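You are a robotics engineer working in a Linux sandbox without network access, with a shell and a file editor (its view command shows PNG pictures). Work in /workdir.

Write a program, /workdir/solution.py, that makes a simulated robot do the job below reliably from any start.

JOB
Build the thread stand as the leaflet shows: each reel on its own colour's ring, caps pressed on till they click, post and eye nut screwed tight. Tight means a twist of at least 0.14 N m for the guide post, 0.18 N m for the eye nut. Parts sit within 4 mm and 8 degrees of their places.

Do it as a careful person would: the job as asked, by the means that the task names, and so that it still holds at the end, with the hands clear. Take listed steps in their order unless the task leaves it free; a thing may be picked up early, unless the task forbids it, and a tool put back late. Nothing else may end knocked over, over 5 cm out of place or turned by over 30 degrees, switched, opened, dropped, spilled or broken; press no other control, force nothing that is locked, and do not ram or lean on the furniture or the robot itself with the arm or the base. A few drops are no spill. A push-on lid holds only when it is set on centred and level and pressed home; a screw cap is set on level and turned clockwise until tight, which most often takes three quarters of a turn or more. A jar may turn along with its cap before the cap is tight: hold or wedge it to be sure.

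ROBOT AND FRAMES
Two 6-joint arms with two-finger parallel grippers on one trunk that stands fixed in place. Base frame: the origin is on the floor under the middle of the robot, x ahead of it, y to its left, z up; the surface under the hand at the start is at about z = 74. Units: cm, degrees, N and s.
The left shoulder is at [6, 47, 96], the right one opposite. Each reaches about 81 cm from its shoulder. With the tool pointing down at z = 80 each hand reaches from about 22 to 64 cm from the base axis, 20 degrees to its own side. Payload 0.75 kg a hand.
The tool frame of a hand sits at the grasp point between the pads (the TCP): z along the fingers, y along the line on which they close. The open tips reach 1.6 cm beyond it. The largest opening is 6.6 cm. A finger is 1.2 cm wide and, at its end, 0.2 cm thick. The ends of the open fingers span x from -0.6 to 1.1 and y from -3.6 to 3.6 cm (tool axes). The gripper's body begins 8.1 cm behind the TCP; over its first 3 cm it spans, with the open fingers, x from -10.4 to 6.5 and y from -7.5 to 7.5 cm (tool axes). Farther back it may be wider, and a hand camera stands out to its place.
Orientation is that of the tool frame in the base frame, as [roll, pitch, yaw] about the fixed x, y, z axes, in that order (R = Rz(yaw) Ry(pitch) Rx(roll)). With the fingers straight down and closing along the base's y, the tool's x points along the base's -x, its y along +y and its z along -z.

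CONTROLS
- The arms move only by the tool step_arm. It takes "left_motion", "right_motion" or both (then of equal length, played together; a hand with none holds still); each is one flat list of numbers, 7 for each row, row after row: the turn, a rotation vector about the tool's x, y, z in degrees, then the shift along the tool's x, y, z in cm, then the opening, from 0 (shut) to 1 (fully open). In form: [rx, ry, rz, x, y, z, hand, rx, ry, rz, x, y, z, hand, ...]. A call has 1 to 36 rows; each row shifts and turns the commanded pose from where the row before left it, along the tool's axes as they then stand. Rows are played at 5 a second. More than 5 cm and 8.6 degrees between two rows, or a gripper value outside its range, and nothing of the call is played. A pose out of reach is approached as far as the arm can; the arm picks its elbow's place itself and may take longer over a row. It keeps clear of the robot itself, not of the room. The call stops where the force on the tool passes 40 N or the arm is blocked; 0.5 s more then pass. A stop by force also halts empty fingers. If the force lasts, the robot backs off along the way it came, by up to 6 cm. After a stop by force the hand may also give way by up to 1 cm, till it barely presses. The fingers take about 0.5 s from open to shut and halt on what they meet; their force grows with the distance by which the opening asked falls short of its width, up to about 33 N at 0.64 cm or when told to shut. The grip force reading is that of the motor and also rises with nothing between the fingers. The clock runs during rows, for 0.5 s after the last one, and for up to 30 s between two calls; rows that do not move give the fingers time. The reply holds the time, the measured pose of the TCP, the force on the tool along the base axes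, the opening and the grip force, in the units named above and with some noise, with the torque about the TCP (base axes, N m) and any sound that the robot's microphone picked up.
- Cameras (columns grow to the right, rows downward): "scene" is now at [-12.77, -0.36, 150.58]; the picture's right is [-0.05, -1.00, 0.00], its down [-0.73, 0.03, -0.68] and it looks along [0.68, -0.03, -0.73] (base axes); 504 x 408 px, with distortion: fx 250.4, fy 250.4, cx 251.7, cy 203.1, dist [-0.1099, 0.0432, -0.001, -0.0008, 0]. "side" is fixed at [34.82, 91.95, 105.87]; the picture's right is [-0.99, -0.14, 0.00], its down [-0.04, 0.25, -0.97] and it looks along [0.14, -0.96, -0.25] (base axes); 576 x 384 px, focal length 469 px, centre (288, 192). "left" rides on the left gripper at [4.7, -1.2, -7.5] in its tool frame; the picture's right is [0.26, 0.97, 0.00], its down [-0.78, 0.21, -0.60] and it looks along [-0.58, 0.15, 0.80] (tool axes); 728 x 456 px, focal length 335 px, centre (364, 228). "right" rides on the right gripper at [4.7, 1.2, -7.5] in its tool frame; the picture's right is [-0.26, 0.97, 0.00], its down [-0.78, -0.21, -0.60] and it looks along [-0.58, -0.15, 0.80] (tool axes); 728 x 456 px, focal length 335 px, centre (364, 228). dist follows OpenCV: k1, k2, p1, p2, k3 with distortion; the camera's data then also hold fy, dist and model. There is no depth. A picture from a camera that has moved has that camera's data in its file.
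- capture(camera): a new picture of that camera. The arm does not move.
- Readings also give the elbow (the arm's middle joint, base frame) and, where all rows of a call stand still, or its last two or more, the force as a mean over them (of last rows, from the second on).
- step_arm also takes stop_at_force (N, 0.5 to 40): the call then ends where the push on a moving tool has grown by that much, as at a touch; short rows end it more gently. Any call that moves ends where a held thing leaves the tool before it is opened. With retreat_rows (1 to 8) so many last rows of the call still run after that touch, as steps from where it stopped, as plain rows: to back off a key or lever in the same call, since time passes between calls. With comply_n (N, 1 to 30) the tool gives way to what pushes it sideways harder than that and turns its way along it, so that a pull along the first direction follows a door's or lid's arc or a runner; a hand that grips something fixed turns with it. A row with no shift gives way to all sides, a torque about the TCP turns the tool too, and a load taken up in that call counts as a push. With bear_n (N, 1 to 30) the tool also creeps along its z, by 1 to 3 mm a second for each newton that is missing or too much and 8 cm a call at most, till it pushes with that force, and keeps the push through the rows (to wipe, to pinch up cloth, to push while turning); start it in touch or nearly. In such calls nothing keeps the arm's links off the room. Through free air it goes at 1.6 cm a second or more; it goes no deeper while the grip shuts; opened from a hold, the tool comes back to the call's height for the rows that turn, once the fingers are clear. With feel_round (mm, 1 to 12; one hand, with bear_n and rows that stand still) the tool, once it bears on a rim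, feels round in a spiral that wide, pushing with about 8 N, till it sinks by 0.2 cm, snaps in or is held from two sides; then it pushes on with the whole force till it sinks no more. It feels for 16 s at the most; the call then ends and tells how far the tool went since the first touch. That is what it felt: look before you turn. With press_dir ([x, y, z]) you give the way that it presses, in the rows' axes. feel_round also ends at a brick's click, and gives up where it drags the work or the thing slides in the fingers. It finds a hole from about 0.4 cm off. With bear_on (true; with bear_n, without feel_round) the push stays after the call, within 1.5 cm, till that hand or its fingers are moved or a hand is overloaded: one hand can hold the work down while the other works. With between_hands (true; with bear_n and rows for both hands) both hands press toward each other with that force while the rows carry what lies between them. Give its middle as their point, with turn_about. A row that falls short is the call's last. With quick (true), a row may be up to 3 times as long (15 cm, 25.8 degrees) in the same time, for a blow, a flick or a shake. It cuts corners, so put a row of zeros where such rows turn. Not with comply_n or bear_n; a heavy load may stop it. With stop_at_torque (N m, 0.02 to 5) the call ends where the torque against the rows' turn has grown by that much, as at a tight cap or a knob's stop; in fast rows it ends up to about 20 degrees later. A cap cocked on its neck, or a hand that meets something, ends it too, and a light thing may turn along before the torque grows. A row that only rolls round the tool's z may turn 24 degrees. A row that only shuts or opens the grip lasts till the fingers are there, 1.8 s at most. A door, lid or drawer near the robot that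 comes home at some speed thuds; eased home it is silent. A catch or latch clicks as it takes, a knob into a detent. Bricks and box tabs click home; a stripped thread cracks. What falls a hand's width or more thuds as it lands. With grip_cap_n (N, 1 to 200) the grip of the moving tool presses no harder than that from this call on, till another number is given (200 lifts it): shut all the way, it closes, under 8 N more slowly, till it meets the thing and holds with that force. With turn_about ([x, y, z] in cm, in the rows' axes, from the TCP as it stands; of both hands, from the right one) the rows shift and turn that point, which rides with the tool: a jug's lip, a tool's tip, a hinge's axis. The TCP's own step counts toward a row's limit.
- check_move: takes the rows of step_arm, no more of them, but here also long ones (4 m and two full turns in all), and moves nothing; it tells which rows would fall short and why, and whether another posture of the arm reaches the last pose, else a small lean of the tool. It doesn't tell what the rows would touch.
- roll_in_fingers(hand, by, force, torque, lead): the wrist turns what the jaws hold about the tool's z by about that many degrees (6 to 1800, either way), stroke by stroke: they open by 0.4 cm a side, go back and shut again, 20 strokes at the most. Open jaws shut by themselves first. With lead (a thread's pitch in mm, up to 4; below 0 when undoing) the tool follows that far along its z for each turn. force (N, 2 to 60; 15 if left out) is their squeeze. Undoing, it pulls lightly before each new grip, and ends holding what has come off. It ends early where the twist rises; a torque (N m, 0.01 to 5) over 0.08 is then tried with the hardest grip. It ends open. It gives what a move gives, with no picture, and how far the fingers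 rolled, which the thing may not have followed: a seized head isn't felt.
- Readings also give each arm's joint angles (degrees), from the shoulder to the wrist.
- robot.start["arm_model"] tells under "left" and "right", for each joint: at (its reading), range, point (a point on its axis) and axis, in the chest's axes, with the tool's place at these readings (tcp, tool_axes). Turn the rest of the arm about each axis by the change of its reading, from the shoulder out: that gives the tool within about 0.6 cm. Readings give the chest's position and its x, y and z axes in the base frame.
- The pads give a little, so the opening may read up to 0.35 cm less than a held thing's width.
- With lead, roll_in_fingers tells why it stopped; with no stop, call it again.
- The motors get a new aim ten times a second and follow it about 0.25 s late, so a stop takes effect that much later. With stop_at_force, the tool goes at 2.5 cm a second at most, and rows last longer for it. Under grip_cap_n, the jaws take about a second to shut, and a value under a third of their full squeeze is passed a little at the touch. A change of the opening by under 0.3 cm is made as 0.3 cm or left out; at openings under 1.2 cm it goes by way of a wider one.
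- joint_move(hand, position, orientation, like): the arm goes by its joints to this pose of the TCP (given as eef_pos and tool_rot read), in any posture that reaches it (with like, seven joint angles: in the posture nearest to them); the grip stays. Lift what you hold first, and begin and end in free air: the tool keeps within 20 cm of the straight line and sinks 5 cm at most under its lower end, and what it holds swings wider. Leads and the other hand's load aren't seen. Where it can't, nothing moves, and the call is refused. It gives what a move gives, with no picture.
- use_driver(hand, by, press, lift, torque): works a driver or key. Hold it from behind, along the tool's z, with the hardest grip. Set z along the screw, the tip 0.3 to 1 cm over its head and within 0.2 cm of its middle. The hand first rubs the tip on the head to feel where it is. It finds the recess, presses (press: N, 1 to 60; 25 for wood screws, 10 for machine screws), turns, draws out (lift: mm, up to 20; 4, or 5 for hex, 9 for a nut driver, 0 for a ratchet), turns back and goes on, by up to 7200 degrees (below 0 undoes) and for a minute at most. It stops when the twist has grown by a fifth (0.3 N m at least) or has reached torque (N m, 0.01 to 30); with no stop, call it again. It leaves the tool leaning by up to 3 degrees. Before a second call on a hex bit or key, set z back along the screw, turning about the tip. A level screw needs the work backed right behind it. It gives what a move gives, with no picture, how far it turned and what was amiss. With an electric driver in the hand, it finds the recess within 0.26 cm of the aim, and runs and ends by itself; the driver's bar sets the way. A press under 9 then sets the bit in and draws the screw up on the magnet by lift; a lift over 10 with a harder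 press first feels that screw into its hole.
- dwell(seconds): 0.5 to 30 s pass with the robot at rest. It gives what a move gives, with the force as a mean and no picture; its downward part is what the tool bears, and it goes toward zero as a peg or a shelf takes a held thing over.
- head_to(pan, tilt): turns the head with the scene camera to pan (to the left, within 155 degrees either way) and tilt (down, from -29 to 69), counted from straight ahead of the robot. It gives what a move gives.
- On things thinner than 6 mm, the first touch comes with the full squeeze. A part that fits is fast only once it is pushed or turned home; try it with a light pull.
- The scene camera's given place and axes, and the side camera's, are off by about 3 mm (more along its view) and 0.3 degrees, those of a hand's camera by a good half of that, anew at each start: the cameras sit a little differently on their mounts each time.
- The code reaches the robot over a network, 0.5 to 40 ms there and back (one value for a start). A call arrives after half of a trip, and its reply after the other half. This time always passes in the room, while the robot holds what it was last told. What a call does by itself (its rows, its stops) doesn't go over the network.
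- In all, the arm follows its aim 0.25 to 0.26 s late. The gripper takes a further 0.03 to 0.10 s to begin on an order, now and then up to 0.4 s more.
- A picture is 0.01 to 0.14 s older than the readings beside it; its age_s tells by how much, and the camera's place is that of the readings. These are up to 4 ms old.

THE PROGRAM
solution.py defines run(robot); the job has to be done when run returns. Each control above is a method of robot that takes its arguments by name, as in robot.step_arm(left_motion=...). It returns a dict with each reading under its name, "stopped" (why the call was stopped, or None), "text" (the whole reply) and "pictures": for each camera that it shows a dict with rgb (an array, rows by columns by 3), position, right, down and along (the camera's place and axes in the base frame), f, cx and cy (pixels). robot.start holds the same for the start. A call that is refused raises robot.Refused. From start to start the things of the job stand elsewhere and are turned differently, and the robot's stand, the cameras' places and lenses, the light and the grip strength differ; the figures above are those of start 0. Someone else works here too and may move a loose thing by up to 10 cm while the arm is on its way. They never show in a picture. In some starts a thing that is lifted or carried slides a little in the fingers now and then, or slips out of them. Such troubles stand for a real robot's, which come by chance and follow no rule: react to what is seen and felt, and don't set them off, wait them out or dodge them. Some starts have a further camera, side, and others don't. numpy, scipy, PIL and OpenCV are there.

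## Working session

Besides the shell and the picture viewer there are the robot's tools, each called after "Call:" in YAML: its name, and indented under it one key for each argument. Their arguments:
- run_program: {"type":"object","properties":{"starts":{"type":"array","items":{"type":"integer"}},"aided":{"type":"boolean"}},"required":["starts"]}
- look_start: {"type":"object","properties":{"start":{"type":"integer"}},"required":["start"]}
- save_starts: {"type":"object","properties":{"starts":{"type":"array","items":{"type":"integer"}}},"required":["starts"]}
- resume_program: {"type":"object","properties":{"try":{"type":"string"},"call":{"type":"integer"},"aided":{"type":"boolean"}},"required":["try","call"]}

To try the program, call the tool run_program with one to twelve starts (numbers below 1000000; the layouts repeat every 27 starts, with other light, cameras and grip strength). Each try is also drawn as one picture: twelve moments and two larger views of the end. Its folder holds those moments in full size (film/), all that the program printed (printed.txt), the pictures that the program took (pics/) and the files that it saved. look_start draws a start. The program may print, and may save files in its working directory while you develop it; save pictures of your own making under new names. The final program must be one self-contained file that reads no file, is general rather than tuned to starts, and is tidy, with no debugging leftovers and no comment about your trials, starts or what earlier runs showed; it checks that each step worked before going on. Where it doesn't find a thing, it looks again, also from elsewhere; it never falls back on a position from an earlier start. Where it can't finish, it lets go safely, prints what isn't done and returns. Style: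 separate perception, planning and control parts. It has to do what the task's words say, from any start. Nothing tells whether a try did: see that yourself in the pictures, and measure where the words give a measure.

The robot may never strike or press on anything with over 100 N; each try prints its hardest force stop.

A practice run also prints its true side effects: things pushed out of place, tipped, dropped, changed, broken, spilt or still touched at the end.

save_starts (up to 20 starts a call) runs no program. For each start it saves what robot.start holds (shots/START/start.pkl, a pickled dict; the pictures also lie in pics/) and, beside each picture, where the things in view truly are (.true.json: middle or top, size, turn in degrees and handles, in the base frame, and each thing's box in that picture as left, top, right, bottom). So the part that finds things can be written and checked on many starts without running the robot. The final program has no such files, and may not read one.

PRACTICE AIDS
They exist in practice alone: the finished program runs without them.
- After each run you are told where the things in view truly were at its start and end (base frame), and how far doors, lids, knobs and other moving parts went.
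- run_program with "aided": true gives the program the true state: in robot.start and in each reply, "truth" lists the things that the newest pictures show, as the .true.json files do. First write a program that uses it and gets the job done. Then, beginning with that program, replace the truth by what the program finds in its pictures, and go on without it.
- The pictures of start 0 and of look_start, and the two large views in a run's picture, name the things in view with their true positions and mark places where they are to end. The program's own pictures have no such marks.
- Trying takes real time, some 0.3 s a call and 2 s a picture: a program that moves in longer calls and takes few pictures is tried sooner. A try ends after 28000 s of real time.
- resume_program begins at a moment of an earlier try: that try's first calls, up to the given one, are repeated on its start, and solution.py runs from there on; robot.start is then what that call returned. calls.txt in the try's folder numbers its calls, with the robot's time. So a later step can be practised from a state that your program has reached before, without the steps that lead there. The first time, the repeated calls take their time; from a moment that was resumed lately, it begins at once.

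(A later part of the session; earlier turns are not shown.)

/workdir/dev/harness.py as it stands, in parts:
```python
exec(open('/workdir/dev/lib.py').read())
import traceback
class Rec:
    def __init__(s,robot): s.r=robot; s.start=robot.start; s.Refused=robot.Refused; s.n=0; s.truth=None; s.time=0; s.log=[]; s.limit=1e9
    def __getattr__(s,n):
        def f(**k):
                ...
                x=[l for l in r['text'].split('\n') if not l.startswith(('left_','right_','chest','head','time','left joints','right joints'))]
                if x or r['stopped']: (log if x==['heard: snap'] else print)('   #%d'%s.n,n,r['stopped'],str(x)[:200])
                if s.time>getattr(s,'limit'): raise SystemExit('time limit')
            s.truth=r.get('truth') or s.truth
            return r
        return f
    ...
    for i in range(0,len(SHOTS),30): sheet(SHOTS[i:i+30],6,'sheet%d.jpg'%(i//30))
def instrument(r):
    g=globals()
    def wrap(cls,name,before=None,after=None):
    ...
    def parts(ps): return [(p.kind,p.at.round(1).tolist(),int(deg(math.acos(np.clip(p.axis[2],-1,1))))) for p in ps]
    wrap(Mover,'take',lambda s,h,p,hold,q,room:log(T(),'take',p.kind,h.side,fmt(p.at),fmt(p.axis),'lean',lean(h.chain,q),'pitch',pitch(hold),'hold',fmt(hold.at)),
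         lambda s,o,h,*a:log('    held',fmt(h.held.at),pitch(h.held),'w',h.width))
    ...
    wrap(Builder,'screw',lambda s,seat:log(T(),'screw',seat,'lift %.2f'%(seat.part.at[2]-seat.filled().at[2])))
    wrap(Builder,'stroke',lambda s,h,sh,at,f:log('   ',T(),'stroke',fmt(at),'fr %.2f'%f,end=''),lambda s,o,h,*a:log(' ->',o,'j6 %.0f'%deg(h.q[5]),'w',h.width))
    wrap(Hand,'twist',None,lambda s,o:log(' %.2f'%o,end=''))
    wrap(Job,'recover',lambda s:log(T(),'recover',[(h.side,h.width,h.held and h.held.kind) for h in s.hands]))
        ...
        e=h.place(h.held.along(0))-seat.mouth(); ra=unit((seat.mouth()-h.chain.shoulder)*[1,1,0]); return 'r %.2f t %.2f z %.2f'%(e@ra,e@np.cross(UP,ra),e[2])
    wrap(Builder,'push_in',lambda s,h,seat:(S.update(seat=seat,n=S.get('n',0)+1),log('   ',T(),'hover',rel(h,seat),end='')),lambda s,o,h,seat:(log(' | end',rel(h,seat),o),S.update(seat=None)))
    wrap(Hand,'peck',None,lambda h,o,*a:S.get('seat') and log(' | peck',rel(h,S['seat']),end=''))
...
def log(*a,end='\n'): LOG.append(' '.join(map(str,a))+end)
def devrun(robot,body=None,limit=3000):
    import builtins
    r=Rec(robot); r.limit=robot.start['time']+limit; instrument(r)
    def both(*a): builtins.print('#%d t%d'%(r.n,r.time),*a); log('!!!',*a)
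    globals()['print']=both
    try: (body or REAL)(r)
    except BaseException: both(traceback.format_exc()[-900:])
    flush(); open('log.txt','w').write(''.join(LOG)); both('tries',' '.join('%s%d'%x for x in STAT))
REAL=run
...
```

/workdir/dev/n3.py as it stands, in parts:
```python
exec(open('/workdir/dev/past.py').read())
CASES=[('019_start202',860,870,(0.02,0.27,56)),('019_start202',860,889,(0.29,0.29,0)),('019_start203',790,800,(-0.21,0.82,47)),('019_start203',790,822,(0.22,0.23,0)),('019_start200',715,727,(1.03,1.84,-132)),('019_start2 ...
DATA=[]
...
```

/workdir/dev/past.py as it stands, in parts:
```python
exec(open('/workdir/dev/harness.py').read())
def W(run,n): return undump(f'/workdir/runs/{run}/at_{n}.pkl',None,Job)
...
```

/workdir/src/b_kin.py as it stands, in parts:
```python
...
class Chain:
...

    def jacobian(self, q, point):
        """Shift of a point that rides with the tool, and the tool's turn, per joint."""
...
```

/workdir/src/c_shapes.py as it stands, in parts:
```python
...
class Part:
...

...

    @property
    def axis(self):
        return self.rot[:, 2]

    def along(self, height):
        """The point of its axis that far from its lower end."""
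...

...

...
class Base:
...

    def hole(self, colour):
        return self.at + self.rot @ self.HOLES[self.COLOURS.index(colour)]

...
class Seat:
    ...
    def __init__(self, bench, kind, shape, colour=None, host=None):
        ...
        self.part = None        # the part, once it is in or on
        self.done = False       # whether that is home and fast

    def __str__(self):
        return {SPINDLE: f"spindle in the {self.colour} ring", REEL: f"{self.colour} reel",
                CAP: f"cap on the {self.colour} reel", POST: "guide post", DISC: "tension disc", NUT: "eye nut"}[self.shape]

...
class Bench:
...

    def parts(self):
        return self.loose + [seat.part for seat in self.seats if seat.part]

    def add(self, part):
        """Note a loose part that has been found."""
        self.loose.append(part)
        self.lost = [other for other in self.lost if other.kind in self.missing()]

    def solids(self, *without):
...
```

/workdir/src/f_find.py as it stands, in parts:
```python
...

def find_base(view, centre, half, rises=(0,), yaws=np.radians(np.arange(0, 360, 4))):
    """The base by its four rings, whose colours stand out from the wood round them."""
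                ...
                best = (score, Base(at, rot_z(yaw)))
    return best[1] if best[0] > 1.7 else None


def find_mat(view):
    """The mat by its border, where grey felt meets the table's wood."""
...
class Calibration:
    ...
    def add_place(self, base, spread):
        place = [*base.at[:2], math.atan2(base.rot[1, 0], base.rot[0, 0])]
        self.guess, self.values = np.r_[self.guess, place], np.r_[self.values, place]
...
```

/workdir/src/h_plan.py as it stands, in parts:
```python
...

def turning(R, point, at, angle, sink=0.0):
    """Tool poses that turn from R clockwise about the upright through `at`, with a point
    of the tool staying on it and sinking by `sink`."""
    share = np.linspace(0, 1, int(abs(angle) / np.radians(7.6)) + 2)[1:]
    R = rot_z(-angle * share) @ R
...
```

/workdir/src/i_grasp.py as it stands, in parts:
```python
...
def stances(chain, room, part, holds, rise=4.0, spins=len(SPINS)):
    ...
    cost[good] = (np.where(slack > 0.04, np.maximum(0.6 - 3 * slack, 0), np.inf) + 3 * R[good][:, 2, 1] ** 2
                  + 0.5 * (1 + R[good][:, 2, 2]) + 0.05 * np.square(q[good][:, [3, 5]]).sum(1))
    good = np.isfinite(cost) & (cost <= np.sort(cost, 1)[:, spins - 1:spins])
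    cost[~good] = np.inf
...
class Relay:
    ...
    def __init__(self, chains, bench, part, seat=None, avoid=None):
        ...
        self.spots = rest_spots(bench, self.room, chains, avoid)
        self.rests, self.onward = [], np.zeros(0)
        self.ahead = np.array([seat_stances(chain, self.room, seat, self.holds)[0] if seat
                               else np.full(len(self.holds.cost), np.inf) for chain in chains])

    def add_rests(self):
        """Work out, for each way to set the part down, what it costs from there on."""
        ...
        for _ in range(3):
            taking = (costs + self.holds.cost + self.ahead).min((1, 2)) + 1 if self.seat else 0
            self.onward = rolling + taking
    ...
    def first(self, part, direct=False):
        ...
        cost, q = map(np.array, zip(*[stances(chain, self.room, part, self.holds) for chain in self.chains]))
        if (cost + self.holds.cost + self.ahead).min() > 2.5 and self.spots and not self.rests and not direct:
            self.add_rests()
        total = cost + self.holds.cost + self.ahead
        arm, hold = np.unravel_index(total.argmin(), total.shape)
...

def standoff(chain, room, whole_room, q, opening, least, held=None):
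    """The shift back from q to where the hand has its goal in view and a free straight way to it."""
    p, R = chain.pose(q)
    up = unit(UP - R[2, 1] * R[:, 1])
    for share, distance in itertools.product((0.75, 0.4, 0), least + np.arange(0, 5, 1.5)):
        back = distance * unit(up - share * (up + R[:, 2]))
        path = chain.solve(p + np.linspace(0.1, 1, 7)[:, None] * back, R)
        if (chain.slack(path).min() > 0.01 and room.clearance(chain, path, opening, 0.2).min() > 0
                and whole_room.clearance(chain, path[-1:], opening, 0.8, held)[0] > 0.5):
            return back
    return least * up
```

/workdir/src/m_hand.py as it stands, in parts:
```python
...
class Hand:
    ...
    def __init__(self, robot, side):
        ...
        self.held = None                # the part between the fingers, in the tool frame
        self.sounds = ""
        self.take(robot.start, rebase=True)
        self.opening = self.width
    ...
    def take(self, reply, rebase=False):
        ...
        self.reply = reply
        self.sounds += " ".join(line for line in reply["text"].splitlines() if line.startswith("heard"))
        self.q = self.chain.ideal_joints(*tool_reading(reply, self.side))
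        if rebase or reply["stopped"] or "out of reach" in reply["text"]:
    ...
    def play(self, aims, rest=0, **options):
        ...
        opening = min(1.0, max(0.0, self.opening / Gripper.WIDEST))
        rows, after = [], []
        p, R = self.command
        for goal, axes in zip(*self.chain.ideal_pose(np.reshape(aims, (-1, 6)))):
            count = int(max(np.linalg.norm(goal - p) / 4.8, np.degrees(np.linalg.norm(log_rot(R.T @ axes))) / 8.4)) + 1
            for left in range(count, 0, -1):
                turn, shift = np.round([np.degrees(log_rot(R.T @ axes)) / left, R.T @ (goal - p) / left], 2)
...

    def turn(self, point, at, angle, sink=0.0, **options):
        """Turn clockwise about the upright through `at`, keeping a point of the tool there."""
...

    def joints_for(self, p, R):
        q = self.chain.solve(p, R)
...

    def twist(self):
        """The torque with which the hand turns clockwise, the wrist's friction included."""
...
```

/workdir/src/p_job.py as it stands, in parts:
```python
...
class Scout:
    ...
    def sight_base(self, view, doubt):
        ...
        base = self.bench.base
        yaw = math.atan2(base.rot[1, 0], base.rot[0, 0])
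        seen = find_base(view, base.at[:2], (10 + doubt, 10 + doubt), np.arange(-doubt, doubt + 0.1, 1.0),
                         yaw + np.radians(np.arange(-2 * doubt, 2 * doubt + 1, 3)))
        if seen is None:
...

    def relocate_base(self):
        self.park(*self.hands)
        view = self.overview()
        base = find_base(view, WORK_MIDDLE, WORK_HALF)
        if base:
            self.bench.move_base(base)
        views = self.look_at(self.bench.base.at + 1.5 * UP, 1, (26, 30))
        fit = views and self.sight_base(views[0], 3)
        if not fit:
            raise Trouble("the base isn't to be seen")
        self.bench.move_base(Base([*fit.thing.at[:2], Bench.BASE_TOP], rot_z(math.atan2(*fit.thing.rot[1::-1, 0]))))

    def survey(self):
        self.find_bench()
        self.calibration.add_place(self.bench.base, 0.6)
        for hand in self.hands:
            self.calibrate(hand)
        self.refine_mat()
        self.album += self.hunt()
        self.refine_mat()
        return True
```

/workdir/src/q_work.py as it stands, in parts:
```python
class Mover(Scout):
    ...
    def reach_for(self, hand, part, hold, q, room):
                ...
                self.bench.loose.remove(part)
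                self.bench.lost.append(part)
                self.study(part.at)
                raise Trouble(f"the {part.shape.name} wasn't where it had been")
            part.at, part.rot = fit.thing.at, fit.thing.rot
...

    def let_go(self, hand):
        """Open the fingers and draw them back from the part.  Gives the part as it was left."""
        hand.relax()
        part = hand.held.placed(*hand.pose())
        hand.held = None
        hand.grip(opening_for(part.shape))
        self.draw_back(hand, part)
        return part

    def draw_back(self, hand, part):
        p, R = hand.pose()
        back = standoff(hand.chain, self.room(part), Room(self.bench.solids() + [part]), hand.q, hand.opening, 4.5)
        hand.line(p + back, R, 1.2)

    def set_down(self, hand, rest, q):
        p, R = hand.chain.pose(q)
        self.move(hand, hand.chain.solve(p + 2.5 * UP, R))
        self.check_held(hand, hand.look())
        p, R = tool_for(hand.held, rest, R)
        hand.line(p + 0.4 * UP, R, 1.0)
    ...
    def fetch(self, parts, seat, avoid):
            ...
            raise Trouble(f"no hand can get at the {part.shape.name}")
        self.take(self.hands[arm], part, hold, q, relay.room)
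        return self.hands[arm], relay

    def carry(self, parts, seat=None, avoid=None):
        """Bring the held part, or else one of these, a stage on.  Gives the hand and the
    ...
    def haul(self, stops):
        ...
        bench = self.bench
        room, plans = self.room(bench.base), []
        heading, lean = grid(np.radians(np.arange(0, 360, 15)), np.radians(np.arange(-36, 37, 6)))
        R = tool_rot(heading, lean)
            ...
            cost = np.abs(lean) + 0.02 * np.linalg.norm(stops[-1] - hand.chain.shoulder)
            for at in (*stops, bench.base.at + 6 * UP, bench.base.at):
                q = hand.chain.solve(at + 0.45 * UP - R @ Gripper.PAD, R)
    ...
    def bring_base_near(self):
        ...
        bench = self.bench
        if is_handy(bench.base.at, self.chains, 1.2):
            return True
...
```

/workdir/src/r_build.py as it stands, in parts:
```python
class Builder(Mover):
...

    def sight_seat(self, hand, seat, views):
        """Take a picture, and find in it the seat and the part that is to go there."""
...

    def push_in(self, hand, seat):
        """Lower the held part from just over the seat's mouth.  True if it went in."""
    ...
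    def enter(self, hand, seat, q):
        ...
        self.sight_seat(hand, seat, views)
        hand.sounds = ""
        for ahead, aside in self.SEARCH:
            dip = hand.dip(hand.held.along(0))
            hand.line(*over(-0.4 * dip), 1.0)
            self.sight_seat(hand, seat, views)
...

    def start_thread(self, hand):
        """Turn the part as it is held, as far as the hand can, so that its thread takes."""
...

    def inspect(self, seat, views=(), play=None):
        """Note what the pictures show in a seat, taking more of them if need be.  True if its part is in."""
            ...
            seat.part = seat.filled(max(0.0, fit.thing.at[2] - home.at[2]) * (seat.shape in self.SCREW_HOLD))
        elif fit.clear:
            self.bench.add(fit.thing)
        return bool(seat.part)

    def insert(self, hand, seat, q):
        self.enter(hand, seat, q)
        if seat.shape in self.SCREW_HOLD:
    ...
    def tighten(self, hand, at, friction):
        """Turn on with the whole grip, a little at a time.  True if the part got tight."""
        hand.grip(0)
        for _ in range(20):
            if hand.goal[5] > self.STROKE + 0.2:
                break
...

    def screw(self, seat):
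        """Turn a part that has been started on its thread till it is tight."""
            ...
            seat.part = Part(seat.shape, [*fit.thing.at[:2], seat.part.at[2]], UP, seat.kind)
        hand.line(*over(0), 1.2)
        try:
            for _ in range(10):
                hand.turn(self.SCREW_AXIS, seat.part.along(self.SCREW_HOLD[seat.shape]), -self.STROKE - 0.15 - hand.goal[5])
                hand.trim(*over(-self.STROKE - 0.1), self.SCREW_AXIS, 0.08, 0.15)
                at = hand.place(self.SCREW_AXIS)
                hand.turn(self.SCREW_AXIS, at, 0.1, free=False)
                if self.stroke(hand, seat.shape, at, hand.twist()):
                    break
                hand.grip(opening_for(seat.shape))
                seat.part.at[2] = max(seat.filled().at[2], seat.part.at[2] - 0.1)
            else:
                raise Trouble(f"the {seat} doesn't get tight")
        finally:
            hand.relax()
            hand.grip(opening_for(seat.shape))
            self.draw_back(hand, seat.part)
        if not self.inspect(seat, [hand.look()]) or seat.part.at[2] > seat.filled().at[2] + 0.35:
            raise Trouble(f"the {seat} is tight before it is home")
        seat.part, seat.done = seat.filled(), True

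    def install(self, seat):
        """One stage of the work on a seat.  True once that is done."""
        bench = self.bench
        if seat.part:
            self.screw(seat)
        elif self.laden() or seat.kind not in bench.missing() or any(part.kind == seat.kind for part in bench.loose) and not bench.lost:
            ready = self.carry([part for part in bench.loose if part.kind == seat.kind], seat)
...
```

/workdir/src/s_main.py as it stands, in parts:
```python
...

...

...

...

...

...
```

View /workdir/view/m.png

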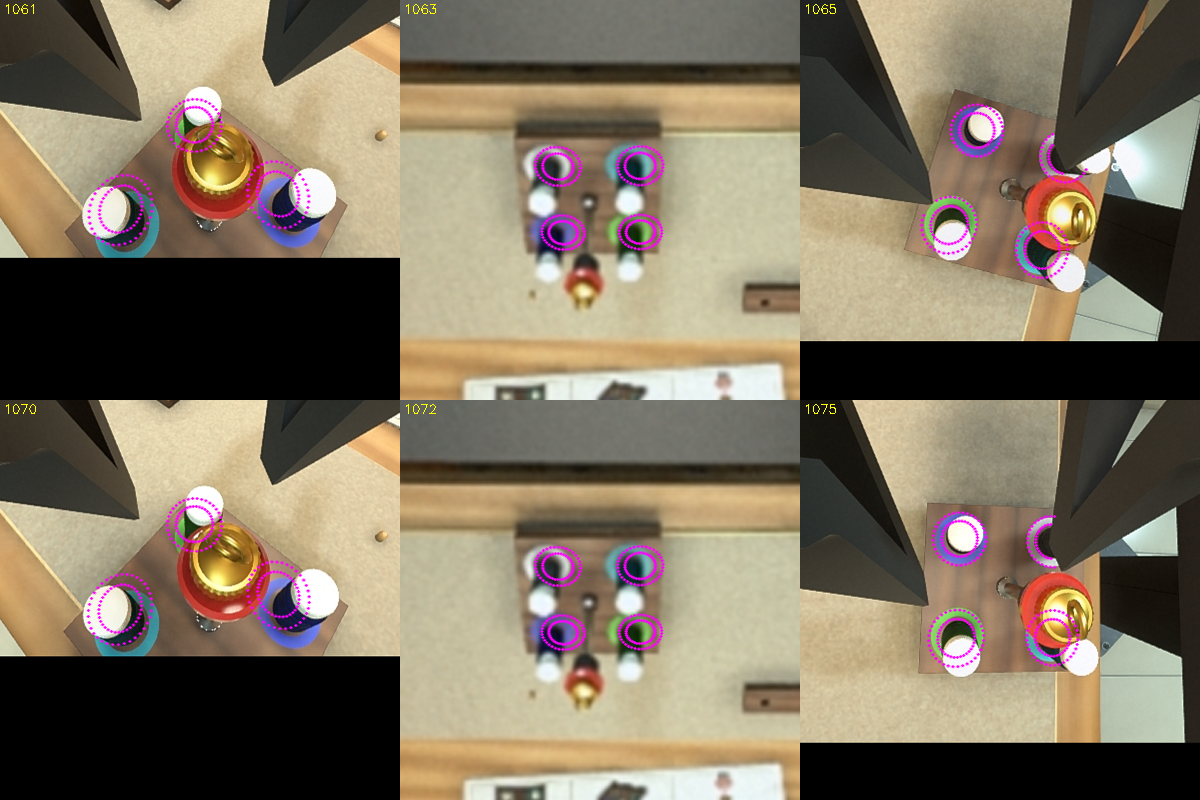

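```bash
cd /workdir; cp -r src src_019; python - <<'E'
import re
def sub(f,a,b,n=1):
    s=open('src/'+f).read(); assert s.count(a)==n,(f,a,s.count(a)); open('src/'+f,'w').write(s.replace(a,b))
def cut(f,a,b,new):
    s=open('src/'+f).read(); i=s.index(a); j=s.index(b,i) if b else len(s); open('src/'+f,'w').write(s[:i]+new+s[j:])
# kinematics
sub('b_kin.py','''the readings that truly put the tool there; see `allows`.'''.replace('the r','The r'),'The readings that truly put the tool there; see `slack`.')
sub('b_kin.py','''    def jacobian(self, q, point):''','''    def stretch(self, q):
        """How far the wrist is from the shoulder."""
        return (self.upper + self.fore) * np.cos((q[..., 2] + self.error[2] - self.ELBOW_BEND) / 2)

    def jacobian(self, q, point):''')
# shapes
sub('c_shapes.py','''        self.done = False       # whether that is home and fast
''','''        self.done = False       # whether that is home and fast
        self.unsure = False     # whether a part has been at it since it was last inspected
        self.pressed = False    # whether that part was felt or heard to go in
        self.holds = []         # the arms and the axes in their fingers that have been tried for it
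''')
sub('c_shapes.py','''    def parts(self):
        return self.loose + [seat.part for seat in self.seats if seat.part]

    def add(self, part):
        """Note a loose part that has been found."""
        self.loose.append(part)
        self.lost = [other for other in self.lost if other.kind in self.missing()]
''','''    def mounted(self):
        return [seat.part for seat in self.seats if seat.part]

    def parts(self):
        return self.loose + self.mounted()

    def add(self, *parts):
        """Note loose parts that have been found, and forget the losses that are made good."""
        self.loose += parts
        self.lost = [other for other in self.lost if other.kind in self.missing()]
''')
# base search
cut('f_find.py','def find_base(','def find_mat','''def find_base(view, centre, half, rises=(0,), yaws=np.radians(np.arange(0, 360, 4)), bench=None):
    """The base by its four rings, whose colours stand out from the wood round them.  What the
    bench has mounted on it is taken to hide as much of them as at its known place."""
    best = (0, None)
    for rise in rises:
        plan = Plan(view, centre, half, Bench.BASE_TOP + rise, 0.3)
        offsets = plan.kernel(3)
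        r = np.linalg.norm(offsets, axis=-1)
        rings = []
        for colour, tone in zip(Base.COLOURS, RING_TONES):
            shown = np.ones(r.shape)
            for part in bench.mounted() if bench else ():
                points = bench.base.hole(colour) + np.c_[offsets.reshape(-1, 2), np.zeros(r.size)]
                shown[part.hides(points, view.at).reshape(r.shape)] = 0.01
            step = plan.contrast(plan.tone, shown * (r > 1.65) * (r < 2.25), shown * (r > 2.5) * (r < 3))
            share = step @ tone / (tone @ tone)
            stray = np.linalg.norm(step - share[..., None] * tone, axis=-1) / np.linalg.norm(tone)
            rings.append(np.clip(share - stray, 0, 1).astype(np.float32))
        for yaw in yaws:
            found = [plan.shifted(ring, rot_z(yaw) @ hole) for ring, hole in zip(rings, Base.HOLES)]
            score, at = plan.peak(sum(np.sqrt(f) for f in found))
            if score > best[0]:
                best = (score, Base(at, rot_z(yaw)))
    return best[1] if best[0] > 1.7 else None


''')
E
cat > dev/r1.py <<'E'
exec(open('/workdir/dev/past.py').read())
import time,inspect
src=open('/workdir/src/f_find.py').read(); src=src[src.index('def find_base('):src.index('def find_mat')].replace('return best[1] if best[0] > 1.7 else None','return best')
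exec(src)
for run,n0,hi in (('019_start203',1059,1105),('019_start202',1370,1420),('019_start205',1010,1033),('019_start204',805,1200)):
  w=W(run,n0); b=w.bench
  print(run,b.base.at, deg(math.atan2(b.base.rot[1,0],b.base.rot[0,0])),len(b.mounted()))
  k=0
  for n,v in views(run,w,n0,hi,4.0):
    t=time.time()
    if not isinstance(v,HandView): s,base=find_base(v,WORK_MIDDLE,WORK_HALF,bench=b); s0,_=find_base(v,WORK_MIDDLE,WORK_HALF)
    elif k<9: s,base=find_base(v,b.base.at[:2],(20,20),bench=b); s0,_=find_base(v,b.base.at[:2],(20,20)); k+=1
    else: continue
    print(n,type(v).__name__,'%.2f (%.2f)'%(s,s0),base and (base.at.round(1),int(deg(math.atan2(base.rot[1,0],base.rot[0,0])))),'d %.0f'%np.linalg.norm(v.at-b.base.at),'%.1fs'%(time.time()-t))
E
python dev/r1.py
```

```text
019_start203 [36.18 -2.95 78.29] 0.7536060771416508 15
1061 HandView 1.38 (1.30) (array([35.6,  3.1, 78.3]), -104) d 28 0.2s
1063 View 2.44 (0.95) (array([36.2, -4.2, 78.3]), 0) d 87 0.7s
1065 HandView 2.71 (1.81) (array([35.6, -4.1, 78.3]), 0) d 31 0.2s
1070 HandView 1.90 (1.26) (array([35.6, -4.1, 78.3]), 0) d 28 0.1s
1072 View 2.43 (0.97) (array([36.2, -4.2, 78.3]), 0) d 87 0.5s
1075 HandView 2.65 (2.13) (array([35.6, -4.1, 78.3]), 0) d 31 0.1s
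1080 HandView 1.28 (1.31) (array([35.6, -4.1, 78.3]), 0) d 28 0.1s
1082 View 2.43 (0.95) (array([36.2, -4.2, 78.3]), 0) d 87 0.4s
1084 HandView 2.89 (2.23) (array([35.6, -4.1, 78.3]), 0) d 31 0.1s
1089 HandView 1.41 (1.30) (array([35.6,  2.8, 78.3]), -104) d 28 0.1s
1091 View 2.43 (0.96) (array([36.2, -4.2, 78.3]), 0) d 87 0.4s
1093 HandView 2.59 (1.57) (array([35.6, -4.1, 78.3]), 0) d 31 0.1s
1098 HandView 1.39 (1.34) (array([35.6,  3.1, 78.3]), -104) d 28 0.1s
1101 View 2.44 (0.95) (array([36.2, -4.2, 78.3]), 0) d 87 0.4s
019_start202 [36.02 -2.97 78.27] 1.1420763475951952 15
1372 HandView 1.44 (1.46) (array([35.1, -4.2, 78.3]), 0) d 28 0.1s
1374 View 2.61 (1.77) (array([34.7, -4.5, 78.3]), 0) d 87 0.4s
1376 HandView 2.44 (2.20) (array([35.1, -4.2, 78.3]), 0) d 31 0.1s
1381 HandView 1.56 (1.47) (array([35.1, -4.2, 78.3]), 0) d 28 0.1s
019_start205 [36.12 -2.29 78.29] -0.5832793418278429 15
1012 HandView 2.19 (2.04) (array([36.7, -1.1, 78.3]), 0) d 28 0.2s
1014 View 2.56 (1.99) (array([36.8, -0.6, 78.3]), 0) d 87 0.5s
1017 HandView 2.40 (2.37) (array([36.7, -1.1, 78.3]), 0) d 32 0.1s
1022 HandView 2.22 (2.14) (array([36.7, -0.8, 78.3]), 0) d 28 0.1s
019_start204 [36.34 -1.93 78.31] -28.662662178167203 10
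809 HandView 0.88 (0.81) (array([39.6, -3.1, 78.3]), 160) d 53 0.1s
811 HandView 0.92 (0.86) (array([42.3, 12.2, 78.3]), 76) d 51 0.1s
817 HandView 1.03 (0.90) (array([38.1, -1.9, 78.3]), -4) d 51 0.1s
820 HandView 0.92 (0.67) (array([38.7,  9.2, 78.3]), -8) d 30 0.1s
826 HandView 0.98 (0.75) (array([28.8, 10.1, 78.3]), 59) d 29 0.1s
828 HandView 1.34 (0.94) (array([35.4, -1.9, 78.3]), -40) d 42 0.1s
830 HandView 0.64 (0.61) (array([51.3, 14.3, 78.3]), 172) d 40 0.1s
836 HandView 1.04 (0.89) (array([45.6, 12.8, 78.3]), -168) d 39 0.1s
839 HandView 1.82 (1.23) (array([36.3, -1.9, 78.3]), -28) d 20 0.1s
```

```bash
cd /workdir; cat > dev/ed.py <<'E'
def sub(f,a,b,n=1):
    s=open('/workdir/src/'+f).read(); assert s.count(a)==n,(f,a,s.count(a)); open('/workdir/src/'+f,'w').write(s.replace(a,b))
def cut(f,a,b,new):
    s=open('/workdir/src/'+f).read(); i=s.index(a); j=s.index(b,i) if b else len(s); open('/workdir/src/'+f,'w').write(s[:i]+new+s[j:])
E
python - <<'E'
exec(open('dev/ed.py').read())
# planning
sub('h_plan.py','''def turning(R, point, at, angle, sink=0.0):
    """Tool poses that turn from R clockwise about the upright through `at`, with a point
    of the tool staying on it and sinking by `sink`."""
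    share = np.linspace(0, 1, int(abs(angle) / np.radians(7.6)) + 2)[1:]''','''def turning(R, point, at, angle, sink=0.0, step=7.6):
    """Tool poses, `step` degrees apart, that turn from R clockwise about the upright through
    `at`, with a point of the tool staying on it and sinking by `sink`."""
    share = np.linspace(0, 1, int(abs(angle) / np.radians(step)) + 2)[1:]''')
sub('i_grasp.py','''                  + 0.5 * (1 + R[good][:, 2, 2]) + 0.05 * np.square(q[good][:, [3, 5]]).sum(1))''','''                  + 0.5 * (1 + R[good][:, 2, 2]) + 0.05 * np.square(q[good][:, [3, 5]]).sum(1)
                  + np.square(np.maximum(chain.stretch(q[good]) - 57, 0) / 3))''')
sub('i_grasp.py','''        self.rests, self.onward = [], np.zeros(0)
''','''        self.rests, self.onward = [], np.zeros(0)
        self.cost = np.tile(self.holds.cost, (len(chains), 1))
        for arm, axis in seat.holds if seat else ():
            self.cost[arm] += 0.5 * (self.holds.rot[..., 2] @ axis > 0.998)
''')
sub('i_grasp.py','taking = (costs + self.holds.cost + self.ahead)','taking = (costs + self.cost + self.ahead)')
sub('i_grasp.py','if (cost + self.holds.cost + self.ahead).min() > 2.5','if (cost + self.cost + self.ahead).min() > 2.5')
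sub('i_grasp.py','total = cost + self.holds.cost + self.ahead','total = cost + self.cost + self.ahead')
cut('i_grasp.py','def standoff(',None,'''def standoff(chain, room, whole_room, q, opening, least, held=None):
    """The shift back from q to where the hand has its goal in view and a free straight way
    to it, or as nearly so as can be had."""
    p, R = chain.pose(q)
    up = unit(UP - R[2, 1] * R[:, 1])

    def fault(back):
        path = chain.solve(p + np.linspace(0.1, 1, 7)[:, None] * back, R)
        return (10 * max(0, 0.01 - chain.slack(path).min()) + max(0, -room.clearance(chain, path, opening, 0.2).min())
                + 0.3 * max(0, 0.5 - whole_room.clearance(chain, path[-1:], opening, 0.8, held)[0]))

    shares, distances = grid((0.75, 0.4, 0, 1), least + np.arange(0, 5, 1.5))
    return min(distances[:, None] * unit(up - shares[:, None] * (up + R[:, 2])), key=fault)
''')
# control
sub('m_hand.py','''        rows, after = [], []
        p, R = self.command''','''        rows, after, pace = [], [], 3 if options.get("quick") else 1
        p, R = self.command''')
sub('m_hand.py','''            count = int(max(np.linalg.norm(goal - p) / 4.8, np.degrees(np.linalg.norm(log_rot(R.T @ axes))) / 8.4)) + 1
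            for left in range(count, 0, -1):''','''            length = max(np.linalg.norm(goal - p) / 4.8, np.degrees(np.linalg.norm(log_rot(R.T @ axes))) / 8.4)
            for left in range(int(length / pace) + 1, 0, -1):''')
cut('m_hand.py','    def turn(self','    def joints_for','''    def turn(self, point, at, angle, sink=0.0):
        """Turn clockwise about the upright through `at`, keeping a point of the tool there."""
        poses = turning(self.chain.pose(self.goal)[1], point, at, angle, sink, 15)
        self.follow(self.joints_for(*poses), free=False, quick=bool(abs(angle) > 0.2))

''')
cut('m_hand.py','    def twist(self',None,'''    def twist(self, count=1):
        """The torque with which the hand turns clockwise, the wrist's friction included, as
        the mean of so many readings."""
        moments = [self.reply[self.side + "_moment"]]
        while len(moments) < count:
            self.play([], 1)
            moments.append(self.reply[self.side + "_moment"])
        return -np.mean(moments, 0) @ self.chain.ideal_pose(self.q)[1][:, 2]
''')
# scout
cut('p_job.py','    def relocate_base(self','    def survey','''    def relocate_base(self):
        """Find the base anew, first with the head's camera and then with a hand's."""
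        bench = self.bench
        self.park(*self.hands)
        bench.move_base(find_base(self.overview(), WORK_MIDDLE, WORK_HALF, bench=bench) or bench.base)
        for _ in range(3):
            for view in self.look_at(bench.base.at + 1.5 * UP, 1, (26, 30)):
                yaws = bench.base.yaw + np.radians(np.arange(-12, 13, 3))
                bench.move_base(find_base(view, bench.base.at[:2], (15, 15), yaws=yaws, bench=bench) or bench.base)
                fit = Fit(copy.copy(bench.base), [view], bench.screens(bench.base),
                          [0.6, 0.6, 0.2, 0.004, 0.004, 0.06], (14, 10, 7, 5, 3, 2))
                if fit.support > 0.55 and fit.count > 70:
                    bench.move_base(Base([*fit.thing.at[:2], Bench.BASE_TOP], rot_z(fit.thing.yaw)))
                    return
        raise Trouble("the base isn't to be seen")

    def trace(self):
        """Find out what became of the parts that have gone missing."""
        bench = self.bench
        for part in bench.lost[:]:
            if part in bench.lost:
                self.study(np.r_[part.at[:2], bench.floor(part.at) + 1])
        if bench.lost:
            self.hunt()
        bench.lost = []

''')
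sub('p_job.py','''        yaw = math.atan2(base.rot[1, 0], base.rot[0, 0])
''','')
sub('p_job.py','yaw + np.radians(np.arange(-2 * doubt','base.yaw + np.radians(np.arange(-2 * doubt')
sub('c_shapes.py','''    def hole(self, colour):''','''    @property
    def yaw(self):
        return math.atan2(self.rot[1, 0], self.rot[0, 0])

    def hole(self, colour):''')
sub('f_find.py','place = [*base.at[:2], math.atan2(base.rot[1, 0], base.rot[0, 0])]','place = [*base.at[:2], base.yaw]')
# mover
sub('q_work.py','''                self.bench.lost.append(part)
                self.study(part.at)
                raise''','''                self.bench.lost.append(part)
                raise''')
sub('q_work.py','''        hand.grip(0)
        self.check_grip(hand)
        hand.line''','''        hand.sounds = ""
        hand.grip(0)
        self.check_grip(hand)
        hand.line''')
cut('q_work.py','    def let_go','    def set_down','''    def let_go(self, hand):
        """Open the fingers and draw them back.  Gives the part, which counts as lost till it is seen."""
        hand.relax()
        part = hand.held.placed(*hand.pose())
        self.bench.lost.append(part)
        hand.held = None
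        hand.grip(opening_for(part.shape))
        self.draw_back(hand, part)
        return part

    def draw_back(self, hand, part):
        p, R = hand.pose()
        back = standoff(hand.chain, self.room(part), Room(self.bench.solids() + [part]), hand.q, hand.opening, 4.5)
        if hand.chain.slack(hand.chain.solve(p + back, R)) > -0.05:
            hand.line(p + back, R, 1.2)
        else:
            hand.follow(rising(hand.chain, hand.q, 4.5, 1.2))

''')
sub('q_work.py','''        if fit.clear:
            self.bench.add(fit.thing)
        else:
            self.bench.lost.append(part)
            self.study(part.at)
''','''        if fit.clear:
            self.bench.lost.remove(part)
            self.bench.add(fit.thing)
        else:
            self.trace()
''')
sub('q_work.py','''        self.take(self.hands[arm], part, hold, q, relay.room)
''','''        self.take(self.hands[arm], part, hold, q, relay.room)
        if seat:
            seat.holds.append((arm, hold.axis))
''')
sub('q_work.py','''        room, plans = self.room(bench.base), []
''','''        rooms, plans = [self.room(bench.base, *bench.mounted())] * len(stops) + [self.room(bench.base)] * 2, []
''')
sub('q_work.py','''            for at in (*stops, bench.base.at + 6 * UP, bench.base.at):''','''            for room, at in zip(rooms, (*stops, bench.base.at + 6 * UP, bench.base.at)):''')
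sub('q_work.py','''        if is_handy(bench.base.at, self.chains, 1.2):''','''        if is_handy(bench.base.at, self.chains, 2.0 if bench.mounted() else 1.2):''')
# builder
cut('r_build.py','    PUSH = ','    def sight_seat','''    PUSH = {SPINDLE: 14, REEL: 6, CAP: 28, POST: 4, DISC: 4}                        # N
    PLAY = {SPINDLE: 0.3, REEL: 0.5, CAP: 0.4, POST: 0.82, DISC: 0.35, NUT: 0.6}    # how high a part may stay when it is in
    SEARCH = 0.11 * np.array([(0, 0), (0, 0), (1, 0), (-1, 0), (0, 1), (0, -1), (1, 1), (-1, -1), (1, -1), (-1, 1),
                              (2, 0), (-2, 0), (0, 2), (0, -2)])
    SCREW_HOLD = {POST: 11.6, NUT: 0.45}    # the fingertips' height over the part's lower end
    SCREW_AXIS = np.array([0.45, 0, 1.5])   # the point of the tool that stays on the screw's axis
    STROKE = np.radians(150)                # how far the wrist turns to either side
    TIGHT = {POST: 0.14, NUT: 0.18}         # N m

''')
cut('r_build.py','    def push_in','    def start_thread','''    def push_in(self, hand, seat, rim):
        """Lower the held part from just over the seat's mouth.  True if it went in.  `rim`
        is the fingertips' height with the nut on the post's tip, as that goes in only a little."""
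        tip, mouth = hand.held.along(0), seat.mouth()[2]
        hand.peck(tip, mouth - 0.6)
        if seat.shape is NUT:
            return hand.place(Gripper.PAD)[2] < rim - 0.13
        if hand.place(tip)[2] > mouth - 0.12:
            return False
        for _ in range(1 + (seat.shape is CAP)):
            hand.bear(tip, mouth - seat.depth, self.PUSH[seat.shape], lambda: hand.clicked, 0.8 if seat.shape is REEL else 0.35)
            hand.relax()
            if hand.clicked:
                return True
        if self.PUSH[seat.shape] > 10:
            self.check_held(hand, hand.look())
        return hand.place(hand.held.along(0))[2] < mouth - seat.depth + self.PLAY[seat.shape]

    def enter(self, hand, seat, q):
        """Get the held part into its seat, feeling round the place where that is seen."""
        R = hand.chain.pose(q)[1]
        hand.held = Part(seat.shape, hand.held.at, hand.held.axis * np.sign((R @ hand.held.axis)[2]), seat.kind)

        def over(shift):
            return tool_for(hand.held, seat.filled(seat.depth).placed(shift, np.eye(3)), R)

        def back_off():
            hand.relax()
            hand.line(hand.pose()[0] + (seat.mouth()[2] + 1.0 - hand.place(hand.held.along(0))[2]) * UP, step=0.6)

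        p, R = over(0.4 * UP)
        room, views, rim = self.room(), [], None
        back = standoff(hand.chain, room, room, hand.chain.solve(p, R), hand.width, 2.2, hand.held)
        self.move(hand, hand.chain.solve(p + back, R))
        self.sight_seat(hand, seat, views)
        hand.clicked, seat.unsure, seat.pressed = False, True, False
        if seat.shape is NUT:
            hand.line(*over(0.55 * R[:, 1] + 0.4 * UP), 1.0)
            hand.peck(hand.held.along(0), seat.mouth()[2] - 0.6)
            rim = hand.place(Gripper.PAD)[2]
            back_off()
        for ahead, aside in self.SEARCH:
            dip = hand.dip(hand.held.along(0))
            hand.line(*over(-0.4 * dip), 1.0)
            self.sight_seat(hand, seat, views)
            toward = unit((seat.mouth() - views[-1].at) * [1, 1, 0])
            p, R = over(ahead * toward + aside * np.cross(UP, toward) - 0.4 * dip)
            if hand.trim(p, R, hand.held.along(0), 0.15 if seat.shape is REEL else 0.05, 0.22, dip):
                seat.pressed = self.push_in(hand, seat, rim)
            if seat.pressed:
                return
            back_off()
        raise Trouble(f"the {seat.shape.name} won't go in")

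''')
cut('r_build.py','    def inspect','    def screw(','''    def inspect(self, seat, views=()):
        """Note what the pictures show in a seat, taking more of them if need be.  A part
        that isn't in as it should be counts as loose.  True if it is in."""
        home = seat.filled()

        def is_in(fit):
            return fit.clear and fit.thing.at[2] < home.at[2] + self.PLAY[seat.shape]

        fit = seen_in(seat, views) if views else None
        if not (fit and is_in(fit)):
            fit = seen_in(seat, self.look_at(home.along(seat.shape.length), 2, (16, 20), 0.6))
        seat.part, seat.unsure = None, False
        if is_in(fit) and (seat.pressed or seat.shape is not CAP):
            seat.part = seat.filled(max(0.0, fit.thing.at[2] - home.at[2]) * (seat.shape in self.TIGHT))
            seat.done = seat.shape not in self.TIGHT
        self.bench.add(*[fit.thing] * (fit.clear and not seat.part))
        return bool(seat.part)

    def insert(self, hand, seat, q):
        self.enter(hand, seat, q)
        if seat.shape in self.TIGHT:
            self.start_thread(hand)
        self.let_go(hand)
        if not self.inspect(seat, [hand.look()]):
            raise Trouble(f"the {seat} isn't seen in its place")

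    def tighten(self, hand, at, idle, least):
        """Turn on with the whole grip, a little at a time, till the twist is well over the
        least or the fingers have slid over one of the part's ridges.  True if it got tight."""
        hand.grip(0)
        peak = 0
        for count in range(15):
            if peak > least + 0.1 or hand.goal[5] > self.STROKE + 0.3 or count > 6 and peak < 0.06:
                break
            hand.turn(self.SCREW_AXIS, at, np.radians(3))
            if hand.twist() - idle > peak:
                peak = max(peak, hand.twist(3) - idle)
        return peak > least + 0.05

    def stroke(self, hand, shape, at, idle):
        """One turn of the wrist with a grip that slips before it strains the thread.  `idle`
        gathers the twists read while the part runs freely.  True if it got tight."""
        if abs(hand.grip(0, 20) - 2 * shape.radius) > 0.35:
            raise Trouble(f"the fingers missed the {shape.name}")
        while hand.goal[5] < self.STROKE - 0.1:
            hand.turn(self.SCREW_AXIS, at, min(np.radians(44), self.STROKE - hand.goal[5]), 0.015)
            at = at - 0.015 * UP
            if hand.twist() - np.median(idle) > 0.05 and hand.twist(3) - np.median(idle) > 0.07:
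                return self.tighten(hand, at, np.median(idle), self.TIGHT[shape])
            idle.append(hand.twist())
        return False

''')
cut('r_build.py','        hand.line(*over(0), 1.2)\n',None,'''        hand.line(*over(0), 1.2)
        idle = []
        try:
            for _ in range(14):
                hand.turn(self.SCREW_AXIS, seat.part.along(self.SCREW_HOLD[seat.shape]), -self.STROKE - 0.15 - hand.goal[5])
                hand.trim(*over(-self.STROKE - 0.1), self.SCREW_AXIS, 0.08, 0.15)
                at = hand.place(self.SCREW_AXIS)
                hand.turn(self.SCREW_AXIS, at, 0.1)
                if not idle:
                    idle.append(max(0.07, hand.twist(3)))
                if self.stroke(hand, seat.shape, at, idle):
                    break
                hand.grip(opening_for(seat.shape))
                seat.part.at[2] = max(seat.filled().at[2], seat.part.at[2] - 0.08)
            else:
                raise Trouble(f"the {seat} doesn't get tight")
        finally:
            hand.relax()
            hand.grip(opening_for(seat.shape))
            self.draw_back(hand, seat.part)
        if not self.inspect(seat, [hand.look()]) or seat.part.at[2] > seat.filled().at[2] + 0.35:
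            raise Trouble(f"the {seat} is tight before it is home")
        seat.part, seat.done = seat.filled(), True

    def install(self, seat):
        """One stage of the work on a seat.  True once that is done."""
        parts = [part for part in self.bench.loose if part.kind == seat.kind]
        if seat.done:
            return True
        if seat.part:
            self.screw(seat)
        elif parts or self.laden():
            ready = self.carry(parts, seat)
            if ready:
                self.insert(ready[0], seat, ready[1])
        else:
            self.hunt()
            if all(part.kind != seat.kind for part in self.bench.loose) and not self.inspect(seat):
                raise Trouble(f"no {seat.shape.name} is to be found")
        return seat.done
''')
sub('m_hand.py','''        self.sounds = ""
''','''        self.clicked = False            # whether a push fit has been heard to go home
''')
sub('m_hand.py','''        self.sounds += " ".join(line for line in reply["text"].splitlines() if line.startswith("heard"))
''','''        self.clicked |= any(line.startswith("heard") and "snap" in line for line in reply["text"].splitlines())
''')
sub('q_work.py','''        hand.sounds = ""
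''','''        hand.clicked = False
''')
cut('s_main.py','    PATIENCE','    def leave','''    PATIENCE = 10   # setbacks that are borne at one seat
    SHIFT = 3600    # seconds after which no more work is begun

    def recover(self):
        """Get the hands clear, and find out how things stand after a setback."""
        unsure = [seat for seat in self.bench.seats if seat.unsure]
        for hand in self.hands:
            hand.relax()
            if hand.held and unsure and hand.clicked:
                unsure[0].pressed = True
                self.let_go(hand)
            elif hand.held and not hand.has_part():
                self.let_go(hand)
            elif not self.is_parked(hand):
                hand.follow(rising(hand.chain, hand.goal, 3))
        for seat in unsure:
            if self.laden():
                self.carry([])
            self.inspect(seat)
        if not self.laden():
            self.trace()

    def persist(self, stage, *arguments, until=SHIFT):
        """Repeat a stage of work till it says that it is done."""
        setbacks, upset = 0, False
        while max(hand.reply["time"] for hand in self.hands) < until:
            try:
                if upset:
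                    self.recover()
                upset = False
                if stage(*arguments):
                    return
            except Trouble as trouble:
                setbacks, upset = setbacks + 1, True
                if setbacks > self.PATIENCE:
                    raise
                print(f"Setback: {trouble}.")
        raise Trouble("the work takes too long")

    def build(self):
        self.persist(self.survey)
        for seat in self.bench.seats:
            if seat.shape not in (DISC, NUT):
                self.persist(self.bring_base_near)
            self.persist(self.install, seat)

''')
sub('s_main.py','job.persist(job.leave)','job.persist(job.leave, until=np.inf)')
E
grep -n "sounds\|SCREW_HOLD" src/*.py | cut -c1-150; python dev/lint.py
```

```text
src/r_build.py:10:    SCREW_HOLD = {POST: 11.6, NUT: 0.45}    # the fingertips' height over the part's lower end
src/r_build.py:150:            return seat.part.along(self.SCREW_HOLD[seat.shape]) + height * UP - R @ self.SCREW_AXIS, R
src/r_build.py:162:                hand.turn(self.SCREW_AXIS, seat.part.along(self.SCREW_HOLD[seat.shape]), -self.STROKE - 0.15 - hand.goal[5])
undefined set()
unused {'run'}
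unknown attrs set()
lines 2395 long [1807]
```

```bash
cd /workdir; python - <<'E'
exec(open('dev/ed.py').read())
sub('s_main.py','''        self.persist(self.survey)
''','''        self.find_bench()
        self.persist(self.survey)
''')
sub('p_job.py','''        self.find_bench()
        self.calibration.add_place''','''        self.calibration.add_place''')
sub('c_shapes.py','''    def add(self, *parts):
        """Note loose parts that have been found, and forget the losses that are made good."""
        self.loose += parts
        self.lost = [other for other in self.lost if other.kind in self.missing()]
''','''    def add(self, part):
        """Note a loose part that has been found."""
        self.loose.append(part)
        self.settle()

    def settle(self):
        """Forget the losses that have been made good."""
        self.lost = [part for part in self.lost if part.kind in self.missing()]
''')
sub('r_build.py','''        self.bench.add(*[fit.thing] * (fit.clear and not seat.part))
''','''            self.bench.settle()
        elif fit.clear:
            self.bench.add(fit.thing)
''')
s=open('dev/harness.py').read()
s=s.replace("lambda s,h,sh,at,f:log('   ',T(),'stroke',fmt(at),'fr %.2f'%f,end='')","lambda s,h,sh,at,f:log('   ',T(),'stroke',fmt(at),'idle %.2f'%np.median(f),end='')")
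s=s.replace("wrap(Hand,'twist',None,lambda s,o:log(' %.2f'%o,end=''))","wrap(Hand,'twist',None,lambda s,o,*a:(a or S.get('tw')!=r.n) and (S.update(tw=r.n),log(' %s%.2f'%('*'*bool(a),o),end='')))\n    wrap(Builder,'tighten',lambda *a:log(' TIGHTEN',end=''))")
s=s.replace("lambda s,h,seat:(S.update(seat=seat,n=S.get('n',0)+1),log('   ',T(),'hover',rel(h,seat),end='')),lambda s,o,h,seat:(log(' | end',rel(h,seat),o),S.update(seat=None)))","lambda s,h,seat,rim:(S.update(seat=seat,n=S.get('n',0)+1),log('   ',T(),'hover',rel(h,seat),end='')),lambda s,o,h,seat,rim:(log(' | end',rel(h,seat),o,'sunk %.2f'%(rim-h.place(Gripper.PAD)[2]) if rim else ''),S.update(seat=None)))")
s=s.replace("""            s.truth=r.get('truth') or s.truth
""","""                if time.time()-T0>s.wall: raise SystemExit('wall limit')
            elif r.get('truth'): s.watch(r['truth'])
            s.truth=r.get('truth') or s.truth
""")
s=s.replace("""    def __getattr__(s,n):""","""    wall=1e9; job=None
    def watch(s,truth):
        TRUTH.append((s.n,s.time,truth))
        for t in truth:
            if not isinstance(t,dict) or 'centre' not in t: continue
            c=np.array(t['centre']); near=bool(s.job) and any(h.held and np.linalg.norm(h.pose()[0]-c)<10 for h in s.job.hands)
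            old=SEEN.get(t['name']); SEEN[t['name']]=(c,near,s.n,t.get('tilt'))
            if old and not near and not old[1] and np.linalg.norm(c-old[0])>0.8: log('      TRUTH',t['name'],'#%d'%old[2],old[0].tolist(),old[3],'-> #%d'%s.n,c.tolist(),t.get('tilt'))
    def __getattr__(s,n):""")
s=s.replace("import traceback","import traceback,time,resource\nT0=time.time(); TRUTH=[]; SEEN={}")
s=s.replace("    wrap(Mover,'take'","    wrap(Scout,'find_bench',lambda s:setattr(r,'job',s))\n    wrap(Scout,'relocate_base',None,lambda s,o:log(T(),'relocated',fmt(s.bench.base.at),'%.1f'%deg(s.bench.base.yaw)))\n    wrap(Mover,'take'",1)
s=s.replace("def devrun(robot,body=None,limit=3000):","def devrun(robot,body=None,limit=2200,wall=5400):").replace("instrument(r)\n    def both","r.wall=wall; instrument(r)\n    def both")
s=s.replace("def both(*a): builtins.print('#%d t%d'%(r.n,r.time),*a); log('!!!',*a)","def both(*a): builtins.print('#%d t%d'%(r.n,r.time),' '.join(map(str,a))[:330]); log('!!!',*a)")
s=s.replace("both(traceback.format_exc()[-900:])","(log(traceback.format_exc()),both(traceback.format_exc()[-300:]))")
s=s.replace("(log if x==['heard: snap'] else print)(","log(")
s=s.replace("both('tries',' '.join('%s%d'%x for x in STAT))","pickle.dump(TRUTH,open('truth.pkl','wb')); both('tries',''.join('%s%d'%(x[0][0],x[1]) for x in STAT),'wall %d cpu %d rss %d'%(time.time()-T0,time.process_time(),resource.getrusage(0).ru_maxrss/1000))")
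open('dev/harness.py','w').write(s)
E
python dev/lint.py; python - <<'E'
import pickle
d=pickle.load(open('/workdir/shots/0/start.pkl','rb')); print(d.keys())
import json,glob
f=sorted(glob.glob('/workdir/shots/0/pics/*scene.true.json'))[0]
x=json.load(open(f)); print(x.keys()); print([t['name'] for t in x['things']])
E
grep -rn "truth" dev/exp.py | head -5; free -m; df -h /workdir | tail -1; du -sh runs
```

```text
undefined set()
unused {'run'}
unknown attrs set()
lines 2401 long [1811]
dict_keys(['stopped', 'text', 'time', 'left_eef_pos', 'left_tool_rot', 'left_ft_force', 'left_moment', 'left_grip_width', 'left_gripper_force', 'left_joint angles', 'left_elbow', 'right_eef_pos', 'right_tool_rot', 'right_ft_force', 'right_moment', 'right_grip_width', 'right_gripper_force', 'right_joint angles', 'right_elbow', 'chest position', 'chest axes', 'head pan, tilt', 'pictures', 'arm_model'])
dict_keys(['time_s', 'things'])
['thread stand base', 'spindle', 'teal silk reel', 'spindle', 'silver silk reel', 'spindle', 'blue silk reel', 'spindle', 'green silk reel', 'tension disc', 'reel cap', 'reel cap', 'reel cap', 'reel cap', 'guide post', 'eye nut']
23:def truth(r,name,cam='scene'):
24:    t=r.capture(camera=cam); t=t.get('truth') or r.dwell(seconds=0.5)['truth']
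               total        used        free      shared  buff/cache   available
Mem:            3984         355        3637          13         227        3629
Swap:              0           0           0
/dev/vda        252G  3.3G   78G   4% /
1.7G	runs
```

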